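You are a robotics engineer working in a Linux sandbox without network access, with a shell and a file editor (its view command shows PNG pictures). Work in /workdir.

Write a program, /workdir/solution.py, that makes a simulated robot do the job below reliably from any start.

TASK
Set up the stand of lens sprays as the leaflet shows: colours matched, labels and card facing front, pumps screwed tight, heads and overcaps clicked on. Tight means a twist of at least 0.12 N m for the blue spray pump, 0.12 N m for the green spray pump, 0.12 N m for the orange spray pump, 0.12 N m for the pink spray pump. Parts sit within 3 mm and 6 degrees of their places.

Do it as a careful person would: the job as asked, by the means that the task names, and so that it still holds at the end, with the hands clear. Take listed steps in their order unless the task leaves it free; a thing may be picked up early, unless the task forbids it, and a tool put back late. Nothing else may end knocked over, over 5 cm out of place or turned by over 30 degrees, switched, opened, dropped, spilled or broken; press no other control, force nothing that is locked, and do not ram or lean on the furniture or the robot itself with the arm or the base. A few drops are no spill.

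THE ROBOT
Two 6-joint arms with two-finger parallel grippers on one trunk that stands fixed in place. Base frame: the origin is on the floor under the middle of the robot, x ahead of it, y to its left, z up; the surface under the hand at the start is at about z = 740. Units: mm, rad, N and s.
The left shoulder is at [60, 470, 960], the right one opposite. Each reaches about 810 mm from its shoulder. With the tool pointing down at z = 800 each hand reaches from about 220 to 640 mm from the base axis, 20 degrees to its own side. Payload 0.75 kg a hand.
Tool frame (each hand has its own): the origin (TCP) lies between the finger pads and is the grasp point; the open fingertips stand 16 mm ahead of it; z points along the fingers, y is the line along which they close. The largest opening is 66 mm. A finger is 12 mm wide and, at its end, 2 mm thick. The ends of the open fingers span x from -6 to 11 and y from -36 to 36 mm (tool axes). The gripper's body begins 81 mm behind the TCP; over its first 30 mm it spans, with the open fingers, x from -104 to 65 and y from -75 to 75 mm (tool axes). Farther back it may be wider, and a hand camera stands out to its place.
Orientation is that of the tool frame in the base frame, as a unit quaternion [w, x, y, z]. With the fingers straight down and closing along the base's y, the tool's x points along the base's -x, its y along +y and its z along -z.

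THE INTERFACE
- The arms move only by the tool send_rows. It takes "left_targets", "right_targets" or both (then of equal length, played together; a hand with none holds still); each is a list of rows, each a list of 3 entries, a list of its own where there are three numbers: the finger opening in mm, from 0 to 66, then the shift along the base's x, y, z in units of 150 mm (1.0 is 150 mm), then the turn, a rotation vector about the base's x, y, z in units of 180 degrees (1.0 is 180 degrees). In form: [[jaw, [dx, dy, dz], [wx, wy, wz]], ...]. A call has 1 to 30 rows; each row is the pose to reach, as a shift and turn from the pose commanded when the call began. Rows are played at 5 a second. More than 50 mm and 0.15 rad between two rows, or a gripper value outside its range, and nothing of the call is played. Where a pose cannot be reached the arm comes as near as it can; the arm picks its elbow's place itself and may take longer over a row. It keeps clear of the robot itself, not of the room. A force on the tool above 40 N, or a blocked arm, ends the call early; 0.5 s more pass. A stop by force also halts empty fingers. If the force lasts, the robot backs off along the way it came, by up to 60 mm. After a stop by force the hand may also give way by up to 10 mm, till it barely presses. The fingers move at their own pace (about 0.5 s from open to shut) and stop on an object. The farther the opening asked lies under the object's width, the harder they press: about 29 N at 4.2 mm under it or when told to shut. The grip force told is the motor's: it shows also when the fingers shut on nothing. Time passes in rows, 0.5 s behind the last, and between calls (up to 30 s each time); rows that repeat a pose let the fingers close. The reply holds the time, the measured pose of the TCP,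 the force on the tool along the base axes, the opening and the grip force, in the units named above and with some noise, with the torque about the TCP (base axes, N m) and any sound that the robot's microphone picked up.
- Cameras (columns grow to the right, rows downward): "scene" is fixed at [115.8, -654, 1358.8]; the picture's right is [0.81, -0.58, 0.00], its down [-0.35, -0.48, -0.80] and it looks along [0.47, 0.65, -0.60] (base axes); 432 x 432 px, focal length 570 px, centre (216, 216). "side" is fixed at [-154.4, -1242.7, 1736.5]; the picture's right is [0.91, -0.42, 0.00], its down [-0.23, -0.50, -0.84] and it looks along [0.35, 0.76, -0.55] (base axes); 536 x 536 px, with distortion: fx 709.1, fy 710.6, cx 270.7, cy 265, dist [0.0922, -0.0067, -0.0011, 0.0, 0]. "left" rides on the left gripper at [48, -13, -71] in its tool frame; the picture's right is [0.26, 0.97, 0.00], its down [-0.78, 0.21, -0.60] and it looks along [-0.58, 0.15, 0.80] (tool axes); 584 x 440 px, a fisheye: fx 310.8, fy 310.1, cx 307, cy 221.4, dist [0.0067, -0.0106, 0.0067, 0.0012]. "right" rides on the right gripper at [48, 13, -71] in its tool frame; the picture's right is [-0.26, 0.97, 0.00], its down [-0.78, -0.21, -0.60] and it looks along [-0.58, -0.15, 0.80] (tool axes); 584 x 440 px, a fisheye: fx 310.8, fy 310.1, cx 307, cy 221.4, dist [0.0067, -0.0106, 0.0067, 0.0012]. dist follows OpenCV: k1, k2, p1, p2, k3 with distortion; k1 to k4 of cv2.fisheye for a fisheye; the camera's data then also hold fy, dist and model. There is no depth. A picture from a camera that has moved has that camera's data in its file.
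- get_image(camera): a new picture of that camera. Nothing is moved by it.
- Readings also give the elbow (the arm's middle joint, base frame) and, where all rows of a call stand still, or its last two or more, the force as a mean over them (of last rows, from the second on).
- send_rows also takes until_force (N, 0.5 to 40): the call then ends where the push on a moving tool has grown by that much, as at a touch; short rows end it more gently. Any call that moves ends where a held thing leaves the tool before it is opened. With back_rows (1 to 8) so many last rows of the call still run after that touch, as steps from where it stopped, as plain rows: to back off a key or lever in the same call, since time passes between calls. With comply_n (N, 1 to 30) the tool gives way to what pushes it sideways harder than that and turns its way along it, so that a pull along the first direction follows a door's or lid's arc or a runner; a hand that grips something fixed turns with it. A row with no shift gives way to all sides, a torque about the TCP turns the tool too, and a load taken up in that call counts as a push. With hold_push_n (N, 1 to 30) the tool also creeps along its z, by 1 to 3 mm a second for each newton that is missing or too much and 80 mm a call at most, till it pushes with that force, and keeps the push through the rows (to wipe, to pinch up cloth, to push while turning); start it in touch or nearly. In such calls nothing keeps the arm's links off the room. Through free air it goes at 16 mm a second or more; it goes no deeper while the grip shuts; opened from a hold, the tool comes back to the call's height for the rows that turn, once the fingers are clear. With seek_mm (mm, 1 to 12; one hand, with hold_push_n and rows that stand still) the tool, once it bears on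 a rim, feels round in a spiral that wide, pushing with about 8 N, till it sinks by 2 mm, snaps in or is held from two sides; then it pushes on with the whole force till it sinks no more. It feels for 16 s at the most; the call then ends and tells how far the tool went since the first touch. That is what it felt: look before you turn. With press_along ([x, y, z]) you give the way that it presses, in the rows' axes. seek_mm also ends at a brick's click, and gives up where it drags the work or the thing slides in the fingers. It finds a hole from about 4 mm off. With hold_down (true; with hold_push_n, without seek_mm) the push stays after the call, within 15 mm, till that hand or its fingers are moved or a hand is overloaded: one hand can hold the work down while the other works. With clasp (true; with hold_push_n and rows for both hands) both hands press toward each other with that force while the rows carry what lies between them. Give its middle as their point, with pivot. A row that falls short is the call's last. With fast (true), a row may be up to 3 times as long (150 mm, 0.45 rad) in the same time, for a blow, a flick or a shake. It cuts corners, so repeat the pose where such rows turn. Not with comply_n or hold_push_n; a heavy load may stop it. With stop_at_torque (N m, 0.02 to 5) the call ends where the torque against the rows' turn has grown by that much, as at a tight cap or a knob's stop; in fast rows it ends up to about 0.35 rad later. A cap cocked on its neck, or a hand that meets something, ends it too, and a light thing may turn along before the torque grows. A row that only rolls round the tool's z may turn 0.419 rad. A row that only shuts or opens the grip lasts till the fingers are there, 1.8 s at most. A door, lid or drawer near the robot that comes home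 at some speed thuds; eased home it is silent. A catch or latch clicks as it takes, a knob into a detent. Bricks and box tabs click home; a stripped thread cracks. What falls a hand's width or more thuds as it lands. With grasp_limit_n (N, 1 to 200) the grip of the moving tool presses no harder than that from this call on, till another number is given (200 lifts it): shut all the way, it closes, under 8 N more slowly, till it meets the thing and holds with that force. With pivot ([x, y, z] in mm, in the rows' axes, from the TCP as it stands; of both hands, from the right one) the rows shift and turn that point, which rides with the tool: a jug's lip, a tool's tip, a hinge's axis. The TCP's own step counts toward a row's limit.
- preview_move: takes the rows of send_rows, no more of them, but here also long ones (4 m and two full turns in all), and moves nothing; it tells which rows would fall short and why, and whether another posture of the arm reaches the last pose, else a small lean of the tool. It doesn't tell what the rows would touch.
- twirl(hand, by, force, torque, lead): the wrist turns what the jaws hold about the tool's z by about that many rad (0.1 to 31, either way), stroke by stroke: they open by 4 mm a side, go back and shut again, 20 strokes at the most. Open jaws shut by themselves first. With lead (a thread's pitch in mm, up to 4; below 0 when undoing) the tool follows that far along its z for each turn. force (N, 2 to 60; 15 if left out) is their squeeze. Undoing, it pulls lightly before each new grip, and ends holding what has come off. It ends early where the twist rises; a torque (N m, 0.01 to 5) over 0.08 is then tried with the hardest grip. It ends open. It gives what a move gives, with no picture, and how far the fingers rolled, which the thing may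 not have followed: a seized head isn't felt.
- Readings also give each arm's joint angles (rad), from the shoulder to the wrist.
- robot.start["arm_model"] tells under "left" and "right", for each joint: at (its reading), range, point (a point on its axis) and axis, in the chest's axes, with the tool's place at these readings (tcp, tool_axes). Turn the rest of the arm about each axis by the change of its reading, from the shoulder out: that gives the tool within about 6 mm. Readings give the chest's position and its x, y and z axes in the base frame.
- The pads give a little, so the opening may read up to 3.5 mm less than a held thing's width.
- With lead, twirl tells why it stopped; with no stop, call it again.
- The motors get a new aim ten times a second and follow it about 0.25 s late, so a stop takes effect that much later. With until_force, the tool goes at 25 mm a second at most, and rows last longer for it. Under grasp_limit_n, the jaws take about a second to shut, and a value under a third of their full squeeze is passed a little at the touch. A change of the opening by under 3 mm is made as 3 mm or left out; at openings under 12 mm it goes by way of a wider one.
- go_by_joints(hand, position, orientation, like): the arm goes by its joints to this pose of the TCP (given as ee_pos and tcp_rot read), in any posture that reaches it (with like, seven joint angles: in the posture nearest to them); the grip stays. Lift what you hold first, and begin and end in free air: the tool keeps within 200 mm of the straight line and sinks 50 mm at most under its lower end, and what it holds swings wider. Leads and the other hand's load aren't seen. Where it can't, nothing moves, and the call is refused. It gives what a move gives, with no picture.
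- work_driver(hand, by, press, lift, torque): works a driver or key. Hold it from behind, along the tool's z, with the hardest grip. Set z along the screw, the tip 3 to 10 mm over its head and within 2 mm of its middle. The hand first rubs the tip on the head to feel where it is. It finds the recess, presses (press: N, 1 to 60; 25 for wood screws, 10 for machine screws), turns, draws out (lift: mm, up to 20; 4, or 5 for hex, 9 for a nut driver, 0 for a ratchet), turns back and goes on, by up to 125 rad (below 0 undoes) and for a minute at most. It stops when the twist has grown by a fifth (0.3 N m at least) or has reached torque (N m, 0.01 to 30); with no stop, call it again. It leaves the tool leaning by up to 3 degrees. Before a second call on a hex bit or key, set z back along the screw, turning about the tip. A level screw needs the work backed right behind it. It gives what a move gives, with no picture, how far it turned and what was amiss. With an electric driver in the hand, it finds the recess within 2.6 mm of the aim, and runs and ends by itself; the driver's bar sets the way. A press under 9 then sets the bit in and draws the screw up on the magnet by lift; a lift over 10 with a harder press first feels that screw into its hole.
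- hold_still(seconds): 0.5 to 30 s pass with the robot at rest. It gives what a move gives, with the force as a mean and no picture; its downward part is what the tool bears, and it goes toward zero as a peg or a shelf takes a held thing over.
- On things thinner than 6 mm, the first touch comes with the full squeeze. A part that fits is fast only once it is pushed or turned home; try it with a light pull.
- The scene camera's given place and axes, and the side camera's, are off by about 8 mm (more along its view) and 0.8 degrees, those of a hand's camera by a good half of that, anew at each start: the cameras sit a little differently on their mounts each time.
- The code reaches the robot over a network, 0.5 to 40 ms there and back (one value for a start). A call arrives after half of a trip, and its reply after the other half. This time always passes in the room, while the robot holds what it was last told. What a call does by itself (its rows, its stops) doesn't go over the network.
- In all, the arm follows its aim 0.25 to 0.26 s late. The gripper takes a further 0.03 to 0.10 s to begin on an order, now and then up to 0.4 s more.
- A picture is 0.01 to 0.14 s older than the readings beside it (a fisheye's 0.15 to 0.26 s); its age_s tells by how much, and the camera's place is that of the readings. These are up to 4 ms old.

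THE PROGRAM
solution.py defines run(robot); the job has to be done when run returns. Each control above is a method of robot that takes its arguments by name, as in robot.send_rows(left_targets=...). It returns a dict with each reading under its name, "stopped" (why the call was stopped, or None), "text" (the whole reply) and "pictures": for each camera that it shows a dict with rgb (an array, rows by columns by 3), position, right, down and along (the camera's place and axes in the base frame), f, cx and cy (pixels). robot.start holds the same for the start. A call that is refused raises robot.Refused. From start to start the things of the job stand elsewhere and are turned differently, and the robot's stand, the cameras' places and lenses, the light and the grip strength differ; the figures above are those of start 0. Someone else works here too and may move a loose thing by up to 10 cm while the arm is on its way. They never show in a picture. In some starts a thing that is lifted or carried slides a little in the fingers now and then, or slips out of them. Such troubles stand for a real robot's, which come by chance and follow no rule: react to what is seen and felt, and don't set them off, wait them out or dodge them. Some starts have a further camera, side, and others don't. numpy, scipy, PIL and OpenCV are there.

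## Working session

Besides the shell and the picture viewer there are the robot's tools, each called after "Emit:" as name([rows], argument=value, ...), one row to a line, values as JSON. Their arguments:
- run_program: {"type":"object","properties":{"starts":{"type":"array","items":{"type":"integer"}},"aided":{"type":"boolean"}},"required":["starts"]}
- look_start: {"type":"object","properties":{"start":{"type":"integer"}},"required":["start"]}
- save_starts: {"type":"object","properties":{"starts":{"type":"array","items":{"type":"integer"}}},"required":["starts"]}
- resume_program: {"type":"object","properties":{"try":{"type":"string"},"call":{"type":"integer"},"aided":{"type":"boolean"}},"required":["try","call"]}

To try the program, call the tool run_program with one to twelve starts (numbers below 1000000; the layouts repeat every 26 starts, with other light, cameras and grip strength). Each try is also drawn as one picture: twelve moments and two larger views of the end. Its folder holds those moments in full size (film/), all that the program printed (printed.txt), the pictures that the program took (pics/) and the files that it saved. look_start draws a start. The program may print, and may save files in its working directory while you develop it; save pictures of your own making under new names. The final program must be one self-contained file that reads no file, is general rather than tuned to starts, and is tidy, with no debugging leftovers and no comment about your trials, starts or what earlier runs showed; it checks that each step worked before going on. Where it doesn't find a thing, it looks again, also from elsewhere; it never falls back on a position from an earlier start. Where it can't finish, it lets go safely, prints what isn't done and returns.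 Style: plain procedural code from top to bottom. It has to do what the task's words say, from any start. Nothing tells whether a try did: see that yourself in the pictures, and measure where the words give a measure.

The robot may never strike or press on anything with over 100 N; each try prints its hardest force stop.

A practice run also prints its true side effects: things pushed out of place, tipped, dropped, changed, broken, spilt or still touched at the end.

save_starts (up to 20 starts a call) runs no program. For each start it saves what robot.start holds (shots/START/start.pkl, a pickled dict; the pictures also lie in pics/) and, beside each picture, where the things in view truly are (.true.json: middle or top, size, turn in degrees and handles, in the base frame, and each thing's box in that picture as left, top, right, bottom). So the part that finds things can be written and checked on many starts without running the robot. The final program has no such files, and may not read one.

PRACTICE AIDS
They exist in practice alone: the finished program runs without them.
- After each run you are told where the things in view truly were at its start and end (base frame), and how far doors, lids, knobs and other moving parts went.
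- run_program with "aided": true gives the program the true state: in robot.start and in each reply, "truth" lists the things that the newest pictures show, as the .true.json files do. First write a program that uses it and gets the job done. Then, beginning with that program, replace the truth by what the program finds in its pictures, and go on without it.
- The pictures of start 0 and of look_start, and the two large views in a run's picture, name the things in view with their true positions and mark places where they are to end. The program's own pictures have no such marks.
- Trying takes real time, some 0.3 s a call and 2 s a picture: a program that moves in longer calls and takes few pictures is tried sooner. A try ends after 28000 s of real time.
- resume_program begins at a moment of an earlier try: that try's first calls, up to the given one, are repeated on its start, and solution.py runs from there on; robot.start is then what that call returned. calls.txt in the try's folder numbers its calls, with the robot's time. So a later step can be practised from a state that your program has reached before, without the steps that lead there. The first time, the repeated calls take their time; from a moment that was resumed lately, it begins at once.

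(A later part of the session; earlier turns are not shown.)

Emit:
run_program(starts=[183,185,186,189,190,193,194,195,198,202,204,207])

```text
start 183: the program ran to its end; ended at 2979 s after 2445 calls; force stops 0; side effects: none; picture: runs/033_start183/film.png
truly, at the start (base frame, mm): blue atomiser bottle middle [379.0, -32.0, 786.0], turned 36.0 degrees; green atomiser bottle middle [542.0, 234.0, 786.0], turned 116.0 degrees; orange atomiser bottle middle [311.0, 5.0, 786.0], turned -18.0 degrees; pink atomiser bottle middle [642.0, 106.0, 777.0], turned 152.0 degrees; header card middle [590.0, 130.0, 835.0], turned -90.0 degrees; blue spray pump middle [588.0, -165.0, 795.0], turned -90.0 degrees; blue spray head middle [443.0, -285.0, 756.0], turned -90.0 degrees; blue overcap middle [385.0, -235.0, 760.0], turned 149.0 degrees; green spray pump middle [588.0, -285.0, 795.0], turned -90.0 degrees; green spray head middle [486.0, -295.0, 756.0], turned 112.0 degrees; green overcap middle [323.0, -220.0, 762.0], turned -90.0 degrees; orange spray pump middle [588.0, -105.0, 795.0], turned -90.0 degrees; orange spray head middle [443.0, -220.0, 756.0], turned -90.0 degrees; orange overcap middle [383.0, -285.0, 762.0], turned -90.0 degrees; pink spray pump middle [588.0, -225.0, 795.0], turned -90.0 degrees; pink spray head middle [503.0, -220.0, 756.0], turned -90.0 degrees
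truly, at the end (base frame, mm): blue atomiser bottle middle [458.0, 63.0, 796.0], turned -90.0 degrees; green atomiser bottle middle [458.0, 3.0, 796.0], turned -89.0 degrees; orange atomiser bottle middle [459.0, -56.0, 796.0], turned -89.0 degrees; pink atomiser bottle middle [460.0, -117.0, 796.0], turned -90.0 degrees; header card middle [506.0, -27.0, 844.0], turned -89.0 degrees; blue spray pump middle [458.0, 63.0, 811.0], turned -29.0 degrees; blue spray head middle [458.0, 63.0, 851.0], turned -88.0 degrees; blue overcap middle [458.0, 63.0, 850.0], turned 57.0 degrees; green spray pump middle [458.0, 3.0, 811.0], turned 28.0 degrees; green spray head middle [458.0, 3.0, 851.0], turned -93.0 degrees; green overcap middle [458.0, 3.0, 850.0], turned 177.0 degrees; orange spray pump middle [459.0, -56.0, 811.0], turned -108.0 degrees; orange spray head middle [459.0, -56.0, 851.0], turned -89.0 degrees; orange overcap middle [459.0, -56.0, 850.0], turned -11.0 degrees; pink spray pump middle [460.0, -117.0, 811.0], turned -91.0 degrees; pink spray head middle [460.0, -117.0, 851.0], turned -93.0 degrees
green head: the green head is not where it was
green head: the green head is no longer where it was
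The stand is set up.

start 185: the program ran to its end; ended at 3481 s after 2635 calls; force stops 20, the hardest at 45 N; side effects: none; picture: runs/033_start185/film.png
truly, at the start (base frame, mm): blue atomiser bottle middle [361.0, 198.0, 786.0], turned 106.0 degrees; green atomiser bottle middle [435.0, 195.0, 786.0], turned -2.0 degrees; orange atomiser bottle middle [290.0, -2.0, 786.0], turned 96.0 degrees; pink atomiser bottle middle [641.0, 158.0, 777.0], turned 77.0 degrees; header card middle [590.0, 130.0, 835.0], turned -90.0 degrees; blue spray pump middle [588.0, -165.0, 795.0], turned -90.0 degrees; blue spray head middle [443.0, -285.0, 756.0], turned -90.0 degrees; blue overcap middle [383.0, -220.0, 762.0], turned -90.0 degrees; green spray pump middle [588.0, -285.0, 795.0], turned -90.0 degrees; green spray head middle [511.0, -272.0, 756.0], turned -154.0 degrees; green overcap middle [339.0, -215.0, 760.0], turned 101.0 degrees; orange spray pump middle [588.0, -105.0, 795.0], turned -90.0 degrees; orange spray head middle [443.0, -220.0, 756.0], turned -90.0 degrees; orange overcap middle [383.0, -285.0, 762.0], turned -90.0 degrees; pink spray pump middle [588.0, -225.0, 795.0], turned -90.0 degrees; pink spray head middle [503.0, -220.0, 756.0], turned -90.0 degrees
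truly, at the end (base frame, mm): blue atomiser bottle middle [504.0, 181.0, 796.0], turned -121.0 degrees; green atomiser bottle middle [474.0, 130.0, 796.0], turned -121.0 degrees; orange atomiser bottle middle [391.0, 183.0, 766.0], turned -54.0 degrees; pink atomiser bottle middle [411.0, 27.0, 796.0], turned -121.0 degrees; header card middle [498.0, 79.0, 844.0], turned -121.0 degrees; blue spray pump middle [504.0, 181.0, 811.0], turned -59.0 degrees; blue spray head middle [504.0, 181.0, 851.0], turned -120.0 degrees; blue overcap middle [504.0, 181.0, 850.0], turned 79.0 degrees; green spray pump middle [474.0, 130.0, 811.0], turned -30.0 degrees; green spray head middle [474.0, 130.0, 851.0], turned -146.0 degrees; green overcap middle [474.0, 130.0, 850.0], turned -151.0 degrees; orange spray pump middle [379.0, 174.0, 766.0], turned -54.0 degrees; orange spray head middle [343.0, 148.0, 766.0], turned -56.0 degrees; orange overcap middle [377.0, -284.0, 762.0], turned -89.0 degrees; pink spray pump middle [411.0, 27.0, 811.0], turned -18.0 degrees; pink spray head middle [411.0, 27.0, 851.0], turned -123.0 degrees
he hands: the left arm was stopped: stopped in row 4 (left hand): the force on the tool passed its limit at 40 N (the readings are from after the stop); the commanded pose is now the measured one
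while freeing the hands: the left arm was stopped: stopped in row 4 (left hand): the force on the tool passed its limit at 40 N (the readings are from after the stop); the commanded pose is now the measured one
orange head: no way is found to move the orange head
while freeing the hands: the left arm was stopped: stopped in row 4 (left hand): the force on the tool passed its limit at 40 N (the readings are from after the stop); the commanded pose is now the measured one
while freeing the hands: the left arm was stopped: stopped in row 4 (left hand): the force on the tool passed its limit at 45 N (the readings are from after the stop); the commanded pose is now the measured one
while freeing the hands: the left arm was stopped: stopped in row 4 (left hand): the force on the tool passed its limit at 40 N (the readings are from after the stop); the commanded pose is now the measured one
orange head: no way is found to move the orange head
while freeing the hands: the left arm was stopped: stopped in row 2 (left hand): the held thing left the tool; the commanded pose is now the measured one
while freeing the hands: the left arm was stopped: out of reach
while freeing the hands: the left arm was stopped: out of reach
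orange head: the orange head is not seen in the hand
orange head: the orange head is not seen in the hand
while freeing the hands: the left arm was stopped: stopped in row 1 (left hand): the force on the tool passed its limit at 40 N (the readings are from after the stop); the commanded pose is now the measured one
while freeing the hands: the left arm was stopped: stopped in row 1 (left hand): the force on the tool passed its limit at 40 N (the readings are from after the stop); the commanded pose is now the measured one
while freeing the hands: the left arm was stopped: stopped in row 2 (left hand): the force on the tool passed its limit at 40 N (the readings are from after the stop); the commanded pose is now the measured one
blue cap: the blue pump is not where it was
blue cap: the blue pump is not where it was
while freeing the hands: the left arm was stopped: stopped in row 4 (left hand): the force on the tool passed its limit at 40 N (the readings are from after the stop); the commanded pose is now the measured one
Not done: orange head, orange cap

start 186: the program ran to its end; ended at 2557 s after 2098 calls; force stops 0; side effects: none; picture: runs/033_start186/film.png
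truly, at the start (base frame, mm): blue atomiser bottle middle [288.0, 264.0, 786.0], turned -132.0 degrees; green atomiser bottle middle [310.0, 110.0, 786.0], turned -25.0 degrees; orange atomiser bottle middle [363.0, 18.0, 786.0], turned 39.0 degrees; pink atomiser bottle middle [377.0, 82.0, 786.0], turned 62.0 degrees; header card middle [590.0, 230.0, 835.0], turned -90.0 degrees; blue spray pump middle [588.0, -65.0, 795.0], turned -90.0 degrees; blue spray head middle [443.0, -185.0, 756.0], turned -90.0 degrees; blue overcap middle [383.0, -120.0, 762.0], turned -90.0 degrees; green spray pump middle [588.0, -185.0, 795.0], turned -90.0 degrees; green spray head middle [503.0, -185.0, 756.0], turned -90.0 degrees; green overcap middle [323.0, -120.0, 762.0], turned -90.0 degrees; orange spray pump middle [588.0, -5.0, 795.0], turned -90.0 degrees; orange spray head middle [443.0, -120.0, 756.0], turned -90.0 degrees; orange overcap middle [380.0, -202.0, 760.0], turned -152.0 degrees; pink spray pump middle [588.0, -125.0, 795.0], turned -90.0 degrees; pink spray head middle [503.0, -120.0, 756.0], turned -90.0 degrees
truly, at the end (base frame, mm): blue atomiser bottle middle [463.0, 156.0, 796.0], turned -90.0 degrees; green atomiser bottle middle [462.0, 96.0, 796.0], turned -90.0 degrees; orange atomiser bottle middle [462.0, 35.0, 796.0], turned -90.0 degrees; pink atomiser bottle middle [462.0, -24.0, 796.0], turned -91.0 degrees; header card middle [507.0, 66.0, 844.0], turned -90.0 degrees; blue spray pump middle [463.0, 156.0, 811.0], turned -29.0 degrees; blue spray head middle [463.0, 156.0, 852.0], turned -90.0 degrees; blue overcap middle [463.0, 156.0, 850.0], turned -26.0 degrees; green spray pump middle [462.0, 96.0, 811.0], turned -18.0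 degrees; green spray head middle [462.0, 96.0, 851.0], turned -90.0 degrees; green overcap middle [462.0, 96.0, 850.0], turned -53.0 degrees; orange spray pump middle [462.0, 35.0, 811.0], turned -60.0 degrees; orange spray head middle [462.0, 35.0, 851.0], turned -92.0 degrees; orange overcap middle [462.0, 35.0, 850.0], turned -161.0 degrees; pink spray pump middle [462.0, -24.0, 811.0], turned -92.0 degrees; pink spray head middle [462.0, -24.0, 851.0], turned -91.0 degrees
The stand is set up.

start 189: the program ran to its end; ended at 3231 s after 2616 calls; force stops 0; side effects: none; picture: runs/033_start189/film.png
truly, at the start (base frame, mm): blue atomiser bottle middle [389.0, -44.0, 786.0], turned 58.0 degrees; green atomiser bottle middle [707.0, 187.0, 777.0], turned 95.0 degrees; orange atomiser bottle middle [330.0, 87.0, 786.0], turned 115.0 degrees; pink atomiser bottle middle [420.0, 28.0, 786.0], turned 162.0 degrees; header card middle [640.0, 180.0, 835.0], turned -90.0 degrees; blue spray pump middle [638.0, -115.0, 795.0], turned -90.0 degrees; blue spray head middle [493.0, -235.0, 756.0], turned -90.0 degrees; blue overcap middle [433.0, -170.0, 762.0], turned -90.0 degrees; green spray pump middle [638.0, -235.0, 795.0], turned -90.0 degrees; green spray head middle [553.0, -235.0, 756.0], turned -90.0 degrees; green overcap middle [373.0, -170.0, 762.0], turned -90.0 degrees; orange spray pump middle [638.0, -55.0, 795.0], turned -90.0 degrees; orange spray head middle [493.0, -170.0, 756.0], turned -90.0 degrees; orange overcap middle [439.0, -248.0, 760.0], turned -171.0 degrees; pink spray pump middle [638.0, -175.0, 795.0], turned -90.0 degrees; pink spray head middle [553.0, -170.0, 756.0], turned -90.0 degrees
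truly, at the end (base frame, mm): blue atomiser bottle middle [509.0, 110.0, 796.0], turned -90.0 degrees; green atomiser bottle middle [509.0, 51.0, 796.0], turned -90.0 degrees; orange atomiser bottle middle [510.0, -9.0, 796.0], turned -91.0 degrees; pink atomiser bottle middle [510.0, -69.0, 796.0], turned -89.0 degrees; header card middle [557.0, 21.0, 844.0], turned -90.0 degrees; blue spray pump middle [509.0, 110.0, 811.0], turned -43.0 degrees; blue spray head middle [509.0, 110.0, 851.0], turned -89.0 degrees; blue overcap middle [509.0, 110.0, 850.0], turned -47.0 degrees; green spray pump middle [509.0, 51.0, 811.0], turned -45.0 degrees; green spray head middle [509.0, 51.0, 851.0], turned -88.0 degrees; green overcap middle [509.0, 51.0, 850.0], turned -126.0 degrees; orange spray pump middle [510.0, -9.0, 811.0], turned -104.0 degrees; orange spray head middle [510.0, -9.0, 851.0], turned -92.0 degrees; orange overcap middle [510.0, -9.0, 850.0], turned 176.0 degrees; pink spray pump middle [510.0, -69.0, 811.0], turned -106.0 degrees; pink spray head middle [510.0, -69.0, 851.0], turned -89.0 degrees
orange head: the orange head cannot be brought to its place as it is held
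orange head: it cannot face the front as it is held
The stand is set up.

start 190: the program ran to its end; ended at 2568 s after 2119 calls; force stops 0; side effects: none; picture: runs/033_start190/film.png
truly, at the start (base frame, mm): blue atomiser bottle middle [501.0, 273.0, 786.0], turned -47.0 degrees; green atomiser bottle middle [342.0, 10.0, 786.0], turned 56.0 degrees; orange atomiser bottle middle [313.0, -102.0, 786.0], turned -5.0 degrees; pink atomiser bottle middle [372.0, 205.0, 786.0], turned -30.0 degrees; header card middle [590.0, 180.0, 835.0], turned -90.0 degrees; blue spray pump middle [588.0, -115.0, 795.0], turned -90.0 degrees; blue spray head middle [443.0, -235.0, 756.0], turned -90.0 degrees; blue overcap middle [396.0, -166.0, 760.0], turned -163.0 degrees; green spray pump middle [588.0, -235.0, 795.0], turned -90.0 degrees; green spray head middle [503.0, -235.0, 756.0], turned -90.0 degrees; green overcap middle [329.0, -180.0, 760.0], turned 147.0 degrees; orange spray pump middle [588.0, -55.0, 795.0], turned -90.0 degrees; orange spray head middle [443.0, -170.0, 756.0], turned -90.0 degrees; orange overcap middle [383.0, -235.0, 762.0], turned -90.0 degrees; pink spray pump middle [588.0, -175.0, 795.0], turned -90.0 degrees; pink spray head middle [503.0, -170.0, 756.0], turned -90.0 degrees
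truly, at the end (base frame, mm): blue atomiser bottle middle [478.0, 118.0, 796.0], turned -93.0 degrees; green atomiser bottle middle [475.0, 58.0, 796.0], turned -92.0 degrees; orange atomiser bottle middle [471.0, -2.0, 796.0], turned -93.0 degrees; pink atomiser bottle middle [468.0, -62.0, 796.0], turned -93.0 degrees; header card middle [518.0, 25.0, 844.0], turned -93.0 degrees; blue spray pump middle [478.0, 118.0, 811.0], turned -31.0 degrees; blue spray head middle [478.0, 118.0, 851.0], turned -93.0 degrees; blue overcap middle [478.0, 118.0, 850.0], turned -144.0 degrees; green spray pump middle [475.0, 58.0, 811.0], turned -32.0 degrees; green spray head middle [475.0, 58.0, 851.0], turned -93.0 degrees; green overcap middle [475.0, 58.0, 850.0], turned -172.0 degrees; orange spray pump middle [471.0, -2.0, 811.0], turned -62.0 degrees; orange spray head middle [471.0, -2.0, 851.0], turned -93.0 degrees; orange overcap middle [471.0, -2.0, 850.0], turned 47.0 degrees; pink spray pump middle [468.0, -62.0, 811.0], turned -79.0 degrees; pink spray head middle [468.0, -62.0, 851.0], turned -94.0 degrees
orange pump: the right arm was stopped: stopped in row 3 (right hand): the held thing left the tool; the commanded pose is now the measured one
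The stand is set up.

start 193: the program ran to its end; ended at 2866 s after 2345 calls; force stops 0; side effects: none; picture: runs/033_start193/film.png
truly, at the start (base frame, mm): blue atomiser bottle middle [294.0, 121.0, 786.0], turned -160.0 degrees; green atomiser bottle middle [461.0, 290.0, 786.0], turned -91.0 degrees; orange atomiser bottle middle [388.0, 23.0, 786.0], turned 94.0 degrees; pink atomiser bottle middle [683.0, 174.0, 777.0], turned 164.0 degrees; header card middle [590.0, 230.0, 835.0], turned -90.0 degrees; blue spray pump middle [588.0, -65.0, 795.0], turned -90.0 degrees; blue spray head middle [443.0, -185.0, 756.0], turned -90.0 degrees; blue overcap middle [383.0, -120.0, 762.0], turned -90.0 degrees; green spray pump middle [588.0, -185.0, 795.0], turned -90.0 degrees; green spray head middle [503.0, -185.0, 756.0], turned -90.0 degrees; green overcap middle [323.0, -120.0, 762.0], turned -90.0 degrees; orange spray pump middle [588.0, -5.0, 795.0], turned -90.0 degrees; orange spray head middle [443.0, -120.0, 756.0], turned -90.0 degrees; orange overcap middle [383.0, -185.0, 762.0], turned -90.0 degrees; pink spray pump middle [588.0, -125.0, 795.0], turned -90.0 degrees; pink spray head middle [503.0, -120.0, 756.0], turned -90.0 degrees
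truly, at the end (base frame, mm): blue atomiser bottle middle [461.0, 160.0, 796.0], turned -90.0 degrees; green atomiser bottle middle [462.0, 100.0, 796.0], turned -89.0 degrees; orange atomiser bottle middle [462.0, 40.0, 796.0], turned -89.0 degrees; pink atomiser bottle middle [462.0, -20.0, 796.0], turned -90.0 degrees; header card middle [508.0, 70.0, 844.0], turned -90.0 degrees; blue spray pump middle [461.0, 160.0, 811.0], turned -44.0 degrees; blue spray head middle [461.0, 160.0, 851.0], turned -90.0 degrees; blue overcap middle [461.0, 160.0, 850.0], turned -17.0 degrees; green spray pump middle [462.0, 100.0, 811.0], turned -27.0 degrees; green spray head middle [462.0, 100.0, 851.0], turned -88.0 degrees; green overcap middle [462.0, 100.0, 850.0], turned -47.0 degrees; orange spray pump middle [462.0, 40.0, 811.0], turned -57.0 degrees; orange spray head middle [462.0, 40.0, 851.0], turned -88.0 degrees; orange overcap middle [462.0, 40.0, 850.0], turned -14.0 degrees; pink spray pump middle [462.0, -20.0, 811.0], turned -56.0 degrees; pink spray head middle [462.0, -20.0, 851.0], turned -89.0 degrees
orange cap: the orange cap is no longer where it was
pink cap: the pink pump is not where it was
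The stand is set up.

start 194: the program ran to its end; ended at 3095 s after 2247 calls; force stops 0; side effects: none; picture: runs/033_start194/film.png
truly, at the start (base frame, mm): blue atomiser bottle middle [372.0, -72.0, 786.0], turned 179.0 degrees; green atomiser bottle middle [581.0, 177.0, 786.0], turned 175.0 degrees; orange atomiser bottle middle [397.0, -151.0, 786.0], turned 174.0 degrees; pink atomiser bottle middle [357.0, 36.0, 786.0], turned 4.0 degrees; header card middle [640.0, 80.0, 835.0], turned -90.0 degrees; blue spray pump middle [638.0, -215.0, 795.0], turned -90.0 degrees; blue spray head middle [493.0, -335.0, 756.0], turned -90.0 degrees; blue overcap middle [433.0, -270.0, 762.0], turned -90.0 degrees; green spray pump middle [638.0, -335.0, 795.0], turned -90.0 degrees; green spray head middle [553.0, -335.0, 756.0], turned -90.0 degrees; green overcap middle [373.0, -270.0, 762.0], turned -90.0 degrees; orange spray pump middle [638.0, -155.0, 795.0], turned -90.0 degrees; orange spray head middle [487.0, -256.0, 756.0], turned -102.0 degrees; orange overcap middle [433.0, -335.0, 762.0], turned -90.0 degrees; pink spray pump middle [638.0, -275.0, 795.0], turned -90.0 degrees; pink spray head middle [553.0, -270.0, 756.0], turned -90.0 degrees
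truly, at the end (base frame, mm): blue atomiser bottle middle [516.0, 15.0, 796.0], turned -90.0 degrees; green atomiser bottle middle [516.0, -46.0, 796.0], turned -89.0 degrees; orange atomiser bottle middle [517.0, -105.0, 796.0], turned -90.0 degrees; pink atomiser bottle middle [518.0, -165.0, 796.0], turned -89.0 degrees; header card middle [564.0, -75.0, 844.0], turned -89.0 degrees; blue spray pump middle [516.0, 15.0, 811.0], turned -45.0 degrees; blue spray head middle [516.0, 15.0, 851.0], turned -88.0 degrees; blue overcap middle [516.0, 15.0, 850.0], turned 173.0 degrees; green spray pump middle [516.0, -46.0, 811.0], turned -2.0 degrees; green spray head middle [516.0, -46.0, 851.0], turned -87.0 degrees; green overcap middle [516.0, -46.0, 850.0], turned -156.0 degrees; orange spray pump middle [517.0, -105.0, 811.0], turned -58.0 degrees; orange spray head middle [517.0, -105.0, 851.0], turned -94.0 degrees; orange overcap middle [517.0, -105.0, 850.0], turned -26.0 degrees; pink spray pump middle [518.0, -165.0, 811.0], turned -90.0 degrees; pink spray head middle [518.0, -165.0, 855.0], turned -89.0 degrees
pink head: the pink pump is not where it was
pink head: the pink head is not found
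pink head: the pink head is not found
pink head: the pink head is not found
pink head: the pink head is not found
pink head: the pink head is not found
pink head: the pink head is not found
pink head: the pink head is not found
pink head: the pink head is not found
pink head: the pink head is not found
pink head: the pink head is not found
pink head: the pink head is not found
Not done: pink head, pink cap

start 195: the program ran to its end; ended at 2599 s after 2041 calls; force stops 0; side effects: none; picture: runs/033_start195/film.png
truly, at the start (base frame, mm): blue atomiser bottle middle [299.0, 286.0, 786.0], turned -143.0 degrees; green atomiser bottle middle [392.0, 344.0, 786.0], turned 158.0 degrees; orange atomiser bottle middle [436.0, 279.0, 786.0], turned -8.0 degrees; pink atomiser bottle middle [390.0, 109.0, 786.0], turned 9.0 degrees; header card middle [590.0, 230.0, 835.0], turned -90.0 degrees; blue spray pump middle [588.0, -65.0, 795.0], turned -90.0 degrees; blue spray head middle [443.0, -185.0, 756.0], turned -90.0 degrees; blue overcap middle [374.0, -103.0, 760.0], turned 51.0 degrees; green spray pump middle [588.0, -185.0, 795.0], turned -90.0 degrees; green spray head middle [503.0, -185.0, 756.0], turned -90.0 degrees; green overcap middle [323.0, -120.0, 762.0], turned -90.0 degrees; orange spray pump middle [588.0, -5.0, 795.0], turned -90.0 degrees; orange spray head middle [443.0, -120.0, 756.0], turned -90.0 degrees; orange overcap middle [371.0, -199.0, 760.0], turned 80.0 degrees; pink spray pump middle [588.0, -125.0, 795.0], turned -90.0 degrees; pink spray head middle [503.0, -120.0, 756.0], turned -90.0 degrees
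truly, at the end (base frame, mm): blue atomiser bottle middle [467.0, 157.0, 796.0], turned -91.0 degrees; green atomiser bottle middle [465.0, 97.0, 796.0], turned -91.0 degrees; orange atomiser bottle middle [464.0, 37.0, 796.0], turned -90.0 degrees; pink atomiser bottle middle [463.0, -23.0, 796.0], turned -91.0 degrees; header card middle [510.0, 66.0, 844.0], turned -91.0 degrees; blue spray pump middle [467.0, 157.0, 811.0], turned -60.0 degrees; blue spray head middle [467.0, 157.0, 851.0], turned -90.0 degrees; blue overcap middle [467.0, 157.0, 850.0], turned 40.0 degrees; green spray pump middle [465.0, 97.0, 811.0], turned -31.0 degrees; green spray head middle [465.0, 97.0, 851.0], turned -89.0 degrees; green overcap middle [465.0, 97.0, 850.0], turned -67.0 degrees; orange spray pump middle [464.0, 37.0, 811.0], turned -106.0 degrees; orange spray head middle [464.0, 37.0, 851.0], turned -88.0 degrees; orange overcap middle [464.0, 37.0, 850.0], turned -176.0 degrees; pink spray pump middle [463.0, -23.0, 811.0], turned -76.0 degrees; pink spray head middle [463.0, -23.0, 851.0], turned -89.0 degrees
The stand is set up.

start 198: the program ran to its end; ended at 2589 s after 2102 calls; force stops 0; side effects: none; picture: runs/033_start198/film.png
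truly, at the start (base frame, mm): blue atomiser bottle middle [428.0, 356.0, 786.0], turned -97.0 degrees; green atomiser bottle middle [308.0, 226.0, 786.0], turned 118.0 degrees; orange atomiser bottle middle [433.0, 291.0, 786.0], turned -29.0 degrees; pink atomiser bottle middle [390.0, 103.0, 786.0], turned -55.0 degrees; header card middle [590.0, 230.0, 835.0], turned -90.0 degrees; blue spray pump middle [588.0, -65.0, 795.0], turned -90.0 degrees; blue spray head middle [426.0, -177.0, 756.0], turned 147.0 degrees; blue overcap middle [387.0, -105.0, 760.0], turned 158.0 degrees; green spray pump middle [588.0, -185.0, 795.0], turned -90.0 degrees; green spray head middle [487.0, -177.0, 756.0], turned 144.0 degrees; green overcap middle [306.0, -121.0, 760.0], turned -106.0 degrees; orange spray pump middle [588.0, -5.0, 795.0], turned -90.0 degrees; orange spray head middle [443.0, -120.0, 756.0], turned -90.0 degrees; orange overcap middle [383.0, -185.0, 762.0], turned -90.0 degrees; pink spray pump middle [588.0, -125.0, 795.0], turned -90.0 degrees; pink spray head middle [503.0, -120.0, 756.0], turned -90.0 degrees
truly, at the end (base frame, mm): blue atomiser bottle middle [470.0, 156.0, 796.0], turned -93.0 degrees; green atomiser bottle middle [467.0, 96.0, 796.0], turned -92.0 degrees; orange atomiser bottle middle [466.0, 36.0, 796.0], turned -92.0 degrees; pink atomiser bottle middle [463.0, -24.0, 796.0], turned -92.0 degrees; header card middle [509.0, 64.0, 844.0], turned -92.0 degrees; blue spray pump middle [470.0, 156.0, 811.0], turned -46.0 degrees; blue spray head middle [470.0, 156.0, 851.0], turned -93.0 degrees; blue overcap middle [470.0, 156.0, 850.0], turned 49.0 degrees; green spray pump middle [467.0, 96.0, 811.0], turned -51.0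 degrees; green spray head middle [467.0, 96.0, 851.0], turned -88.0 degrees; green overcap middle [467.0, 96.0, 850.0], turned 62.0 degrees; orange spray pump middle [466.0, 36.0, 811.0], turned -63.0 degrees; orange spray head middle [466.0, 36.0, 851.0], turned -91.0 degrees; orange overcap middle [466.0, 36.0, 850.0], turned 151.0 degrees; pink spray pump middle [463.0, -24.0, 811.0], turned -46.0 degrees; pink spray head middle [463.0, -24.0, 851.0], turned -93.0 degrees
pink head: the pink pump is not where it was
The stand is set up.

start 202: the program ran to its end; ended at 2966 s after 2338 calls; force stops 0; side effects: none; picture: runs/033_start202/film.png
truly, at the start (base frame, mm): blue atomiser bottle middle [432.0, 167.0, 786.0], turned 65.0 degrees; green atomiser bottle middle [727.0, 229.0, 777.0], turned -177.0 degrees; orange atomiser bottle middle [416.0, 302.0, 786.0], turned -84.0 degrees; pink atomiser bottle middle [443.0, 358.0, 786.0], turned -29.0 degrees; header card middle [640.0, 230.0, 835.0], turned -90.0 degrees; blue spray pump middle [638.0, -65.0, 795.0], turned -90.0 degrees; blue spray head middle [493.0, -185.0, 756.0], turned -90.0 degrees; blue overcap middle [433.0, -120.0, 762.0], turned -90.0 degrees; green spray pump middle [638.0, -185.0, 795.0], turned -90.0 degrees; green spray head middle [553.0, -185.0, 756.0], turned -90.0 degrees; green overcap middle [373.0, -120.0, 762.0], turned -90.0 degrees; orange spray pump middle [638.0, -5.0, 795.0], turned -90.0 degrees; orange spray head middle [493.0, -120.0, 756.0], turned -90.0 degrees; orange overcap middle [423.0, -175.0, 760.0], turned 163.0 degrees; pink spray pump middle [638.0, -125.0, 795.0], turned -90.0 degrees; pink spray head middle [536.0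, -100.0, 756.0], turned -158.0 degrees
truly, at the end (base frame, mm): blue atomiser bottle middle [511.0, 158.0, 796.0], turned -90.0 degrees; green atomiser bottle middle [511.0, 98.0, 796.0], turned -90.0 degrees; orange atomiser bottle middle [511.0, 38.0, 796.0], turned -89.0 degrees; pink atomiser bottle middle [510.0, -22.0, 796.0], turned -90.0 degrees; header card middle [557.0, 68.0, 844.0], turned -90.0 degrees; blue spray pump middle [511.0, 158.0, 811.0], turned 164.0 degrees; blue spray head middle [511.0, 158.0, 851.0], turned -89.0 degrees; blue overcap middle [511.0, 158.0, 850.0], turned -51.0 degrees; green spray pump middle [511.0, 98.0, 811.0], turned -43.0 degrees; green spray head middle [511.0, 98.0, 851.0], turned -88.0 degrees; green overcap middle [511.0, 98.0, 850.0], turned -144.0 degrees; orange spray pump middle [511.0, 38.0, 811.0], turned -60.0 degrees; orange spray head middle [511.0, 38.0, 851.0], turned -88.0 degrees; orange overcap middle [511.0, 38.0, 850.0], turned -176.0 degrees; pink spray pump middle [510.0, -22.0, 811.0], turned -75.0 degrees; pink spray head middle [510.0, -22.0, 851.0], turned -88.0 degrees
green head: the green head is not where it was
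The stand is set up.

start 204: the program ran to its end; ended at 2501 s after 2000 calls; force stops 0; side effects: none; picture: runs/033_start204/film.png
truly, at the start (base frame, mm): blue atomiser bottle middle [517.0, 298.0, 786.0], turned -155.0 degrees; green atomiser bottle middle [356.0, 103.0, 786.0], turned -37.0 degrees; orange atomiser bottle middle [675.0, 150.0, 777.0], turned -92.0 degrees; pink atomiser bottle middle [291.0, 74.0, 786.0], turned -39.0 degrees; header card middle [590.0, 180.0, 835.0], turned -90.0 degrees; blue spray pump middle [588.0, -115.0, 795.0], turned -90.0 degrees; blue spray head middle [443.0, -223.0, 756.0], turned 153.0 degrees; blue overcap middle [383.0, -170.0, 762.0], turned -90.0 degrees; green spray pump middle [588.0, -235.0, 795.0], turned -90.0 degrees; green spray head middle [503.0, -235.0, 756.0], turned -90.0 degrees; green overcap middle [323.0, -170.0, 762.0], turned -90.0 degrees; orange spray pump middle [588.0, -55.0, 795.0], turned -90.0 degrees; orange spray head middle [443.0, -170.0, 756.0], turned -90.0 degrees; orange overcap middle [383.0, -235.0, 762.0], turned -90.0 degrees; pink spray pump middle [588.0, -175.0, 795.0], turned -90.0 degrees; pink spray head middle [503.0, -170.0, 756.0], turned -90.0 degrees
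truly, at the end (base frame, mm): blue atomiser bottle middle [466.0, 109.0, 796.0], turned -90.0 degrees; green atomiser bottle middle [465.0, 49.0, 796.0], turned -91.0 degrees; orange atomiser bottle middle [464.0, -11.0, 796.0], turned -90.0 degrees; pink atomiser bottle middle [464.0, -72.0, 796.0], turned -91.0 degrees; header card middle [509.0, 17.0, 844.0], turned -91.0 degrees; blue spray pump middle [466.0, 109.0, 811.0], turned -30.0 degrees; blue spray head middle [466.0, 109.0, 851.0], turned -90.0 degrees; blue overcap middle [466.0, 109.0, 850.0], turned 172.0 degrees; green spray pump middle [465.0, 49.0, 811.0], turned 0.0 degrees; green spray head middle [465.0, 49.0, 851.0], turned -87.0 degrees; green overcap middle [465.0, 49.0, 850.0], turned 163.0 degrees; orange spray pump middle [464.0, -11.0, 811.0], turned -120.0 degrees; orange spray head middle [464.0, -11.0, 851.0], turned -90.0 degrees; orange overcap middle [464.0, -11.0, 850.0], turned 7.0 degrees; pink spray pump middle [464.0, -72.0, 811.0], turned -91.0 degrees; pink spray head middle [464.0, -72.0, 851.0], turned -90.0 degrees
The stand is set up.

start 207: the program ran to its end; ended at 2634 s after 2204 calls; force stops 0; side effects: none; picture: runs/033_start207/film.png
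truly, at the start (base frame, mm): blue atomiser bottle middle [448.0, 90.0, 786.0], turned 87.0 degrees; green atomiser bottle middle [594.0, 126.0, 786.0], turned -48.0 degrees; orange atomiser bottle middle [332.0, 61.0, 786.0], turned -154.0 degrees; pink atomiser bottle middle [437.0, 203.0, 786.0], turned -79.0 degrees; header card middle [640.0, 80.0, 835.0], turned -90.0 degrees; blue spray pump middle [638.0, -215.0, 795.0], turned -90.0 degrees; blue spray head middle [493.0, -335.0, 756.0], turned -90.0 degrees; blue overcap middle [433.0, -270.0, 762.0], turned -90.0 degrees; green spray pump middle [638.0, -335.0, 795.0], turned -90.0 degrees; green spray head middle [553.0, -335.0, 756.0], turned -90.0 degrees; green overcap middle [373.0, -270.0, 762.0], turned -90.0 degrees; orange spray pump middle [638.0, -155.0, 795.0], turned -90.0 degrees; orange spray head middle [473.0, -285.0, 756.0], turned -78.0 degrees; orange overcap middle [429.0, -326.0, 760.0], turned -65.0 degrees; pink spray pump middle [638.0, -275.0, 795.0], turned -90.0 degrees; pink spray head middle [553.0, -270.0, 756.0], turned -90.0 degrees
truly, at the end (base frame, mm): blue atomiser bottle middle [511.0, 11.0, 796.0], turned -90.0 degrees; green atomiser bottle middle [510.0, -50.0, 796.0], turned -90.0 degrees; orange atomiser bottle middle [511.0, -109.0, 796.0], turned -90.0 degrees; pink atomiser bottle middle [511.0, -169.0, 796.0], turned -90.0 degrees; header card middle [558.0, -80.0, 844.0], turned -90.0 degrees; blue spray pump middle [511.0, 11.0, 811.0], turned -90.0 degrees; blue spray head middle [511.0, 11.0, 851.0], turned -87.0 degrees; blue overcap middle [511.0, 11.0, 850.0], turned 153.0 degrees; green spray pump middle [510.0, -50.0, 811.0], turned -61.0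 degrees; green spray head middle [510.0, -50.0, 851.0], turned -88.0 degrees; green overcap middle [510.0, -50.0, 850.0], turned 21.0 degrees; orange spray pump middle [511.0, -109.0, 811.0], turned -29.0 degrees; orange spray head middle [511.0, -109.0, 851.0], turned -93.0 degrees; orange overcap middle [511.0, -109.0, 850.0], turned 170.0 degrees; pink spray pump middle [511.0, -169.0, 811.0], turned -136.0 degrees; pink spray head middle [511.0, -169.0, 851.0], turned -93.0 degrees
blue head: the blue head is not where it was
The stand is set up.
```

```bash
cd /workdir && cp solution.py dev/solution_033.py && cp -r src src_033 && cat runs/033_start185/printed.txt | cut -c1-220 | head -50; wc -l src/*.py
```

```text
blue head: the blue head is not where it was
orange head: the orange pump is not where it was
orange head: the orange pump is not where it was
orange head: the orange head is not found
orange head: the orange head is not found
orange head: the left arm was stopped: stopped in row 1 (left hand): the force on the tool passed its limit at 40 N (the readings are from after the stop); the commanded pose is now the measured one
while freeing the hands: the left arm was stopped: stopped in row 3 (left hand): the force on the tool passed its limit at 40 N (the readings are from after the stop); the commanded pose is now the measured one
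while freeing the hands: the left arm was stopped: stopped in row 5 (left hand): the force on the tool passed its limit at 40 N (the readings are from after the stop); the commanded pose is now the measured one
while freeing the hands: the left arm was stopped: stopped in row 2 (left hand): the force on the tool passed its limit at 40 N (the readings are from after the stop); the commanded pose is now the measured one
orange head: no way is found to move the orange head
while freeing the hands: the left arm was stopped: stopped in row 2 (left hand): the force on the tool passed its limit at 41 N (the readings are from after the stop); the commanded pose is now the measured one
while freeing the hands: the left arm was stopped: stopped in row 2 (left hand): the force on the tool passed its limit at 40 N (the readings are from after the stop); the commanded pose is now the measured one
while freeing the hands: the left arm was stopped: stopped in row 1 (left hand): the force on the tool passed its limit at 40 N (the readings are from after the stop); the commanded pose is now the measured one
orange head: no way is found to move the orange head
while freeing the hands: the left arm was stopped: stopped in row 4 (left hand): the force on the tool passed its limit at 40 N (the readings are from after the stop); the commanded pose is now the measured one
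while freeing the hands: the left arm was stopped: stopped in row 4 (left hand): the force on the tool passed its limit at 40 N (the readings are from after the stop); the commanded pose is now the measured one
while freeing the hands: the left arm was stopped: stopped in row 4 (left hand): the force on the tool passed its limit at 40 N (the readings are from after the stop); the commanded pose is now the measured one
orange head: no way is found to move the orange head
while freeing the hands: the left arm was stopped: stopped in row 4 (left hand): the force on the tool passed its limit at 40 N (the readings are from after the stop); the commanded pose is now the measured one
while freeing the hands: the left arm was stopped: stopped in row 4 (left hand): the force on the tool passed its limit at 40 N (the readings are from after the stop); the commanded pose is now the measured one
while freeing the hands: the left arm was stopped: stopped in row 4 (left hand): the force on the tool passed its limit at 40 N (the readings are from after the stop); the commanded pose is now the measured one
orange head: no way is found to move the orange head
while freeing the hands: the left arm was stopped: stopped in row 4 (left hand): the force on the tool passed its limit at 40 N (the readings are from after the stop); the commanded pose is now the measured one
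while freeing the hands: the left arm was stopped: stopped in row 4 (left hand): the force on the tool passed its limit at 45 N (the readings are from after the stop); the commanded pose is now the measured one
while freeing the hands: the left arm was stopped: stopped in row 4 (left hand): the force on the tool passed its limit at 40 N (the readings are from after the stop); the commanded pose is now the measured one
orange head: no way is found to move the orange head
while freeing the hands: the left arm was stopped: stopped in row 2 (left hand): the held thing left the tool; the commanded pose is now the measured one
while freeing the hands: the left arm was stopped: out of reach
while freeing the hands: the left arm was stopped: out of reach
orange head: the orange head is not seen in the hand
orange head: the orange head is not seen in the hand
while freeing the hands: the left arm was stopped: stopped in row 1 (left hand): the force on the tool passed its limit at 40 N (the readings are from after the stop); the commanded pose is now the measured one
while freeing the hands: the left arm was stopped: stopped in row 1 (left hand): the force on the tool passed its limit at 40 N (the readings are from after the stop); the commanded pose is now the measured one
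while freeing the hands: the left arm was stopped: stopped in row 2 (left hand): the force on the tool passed its limit at 40 N (the readings are from after the stop); the commanded pose is now the measured one
blue cap: the blue pump is not where it was
blue cap: the blue pump is not where it was
while freeing the hands: the left arm was stopped: stopped in row 4 (left hand): the force on the tool passed its limit at 40 N (the readings are from after the stop); the commanded pose is now the measured one
Not done: orange head, orange cap
   139 src/a_arm.py
   225 src/b_move.py
   168 src/c_cam.py
   140 src/d_shape.py
   151 src/e_see.py
   153 src/f_plan.py
   155 src/g_grasp.py
   362 src/h_find.py
   448 src/i_ops.py
   394 src/j_job.py
    58 src/k_run.py
  2393 total
```

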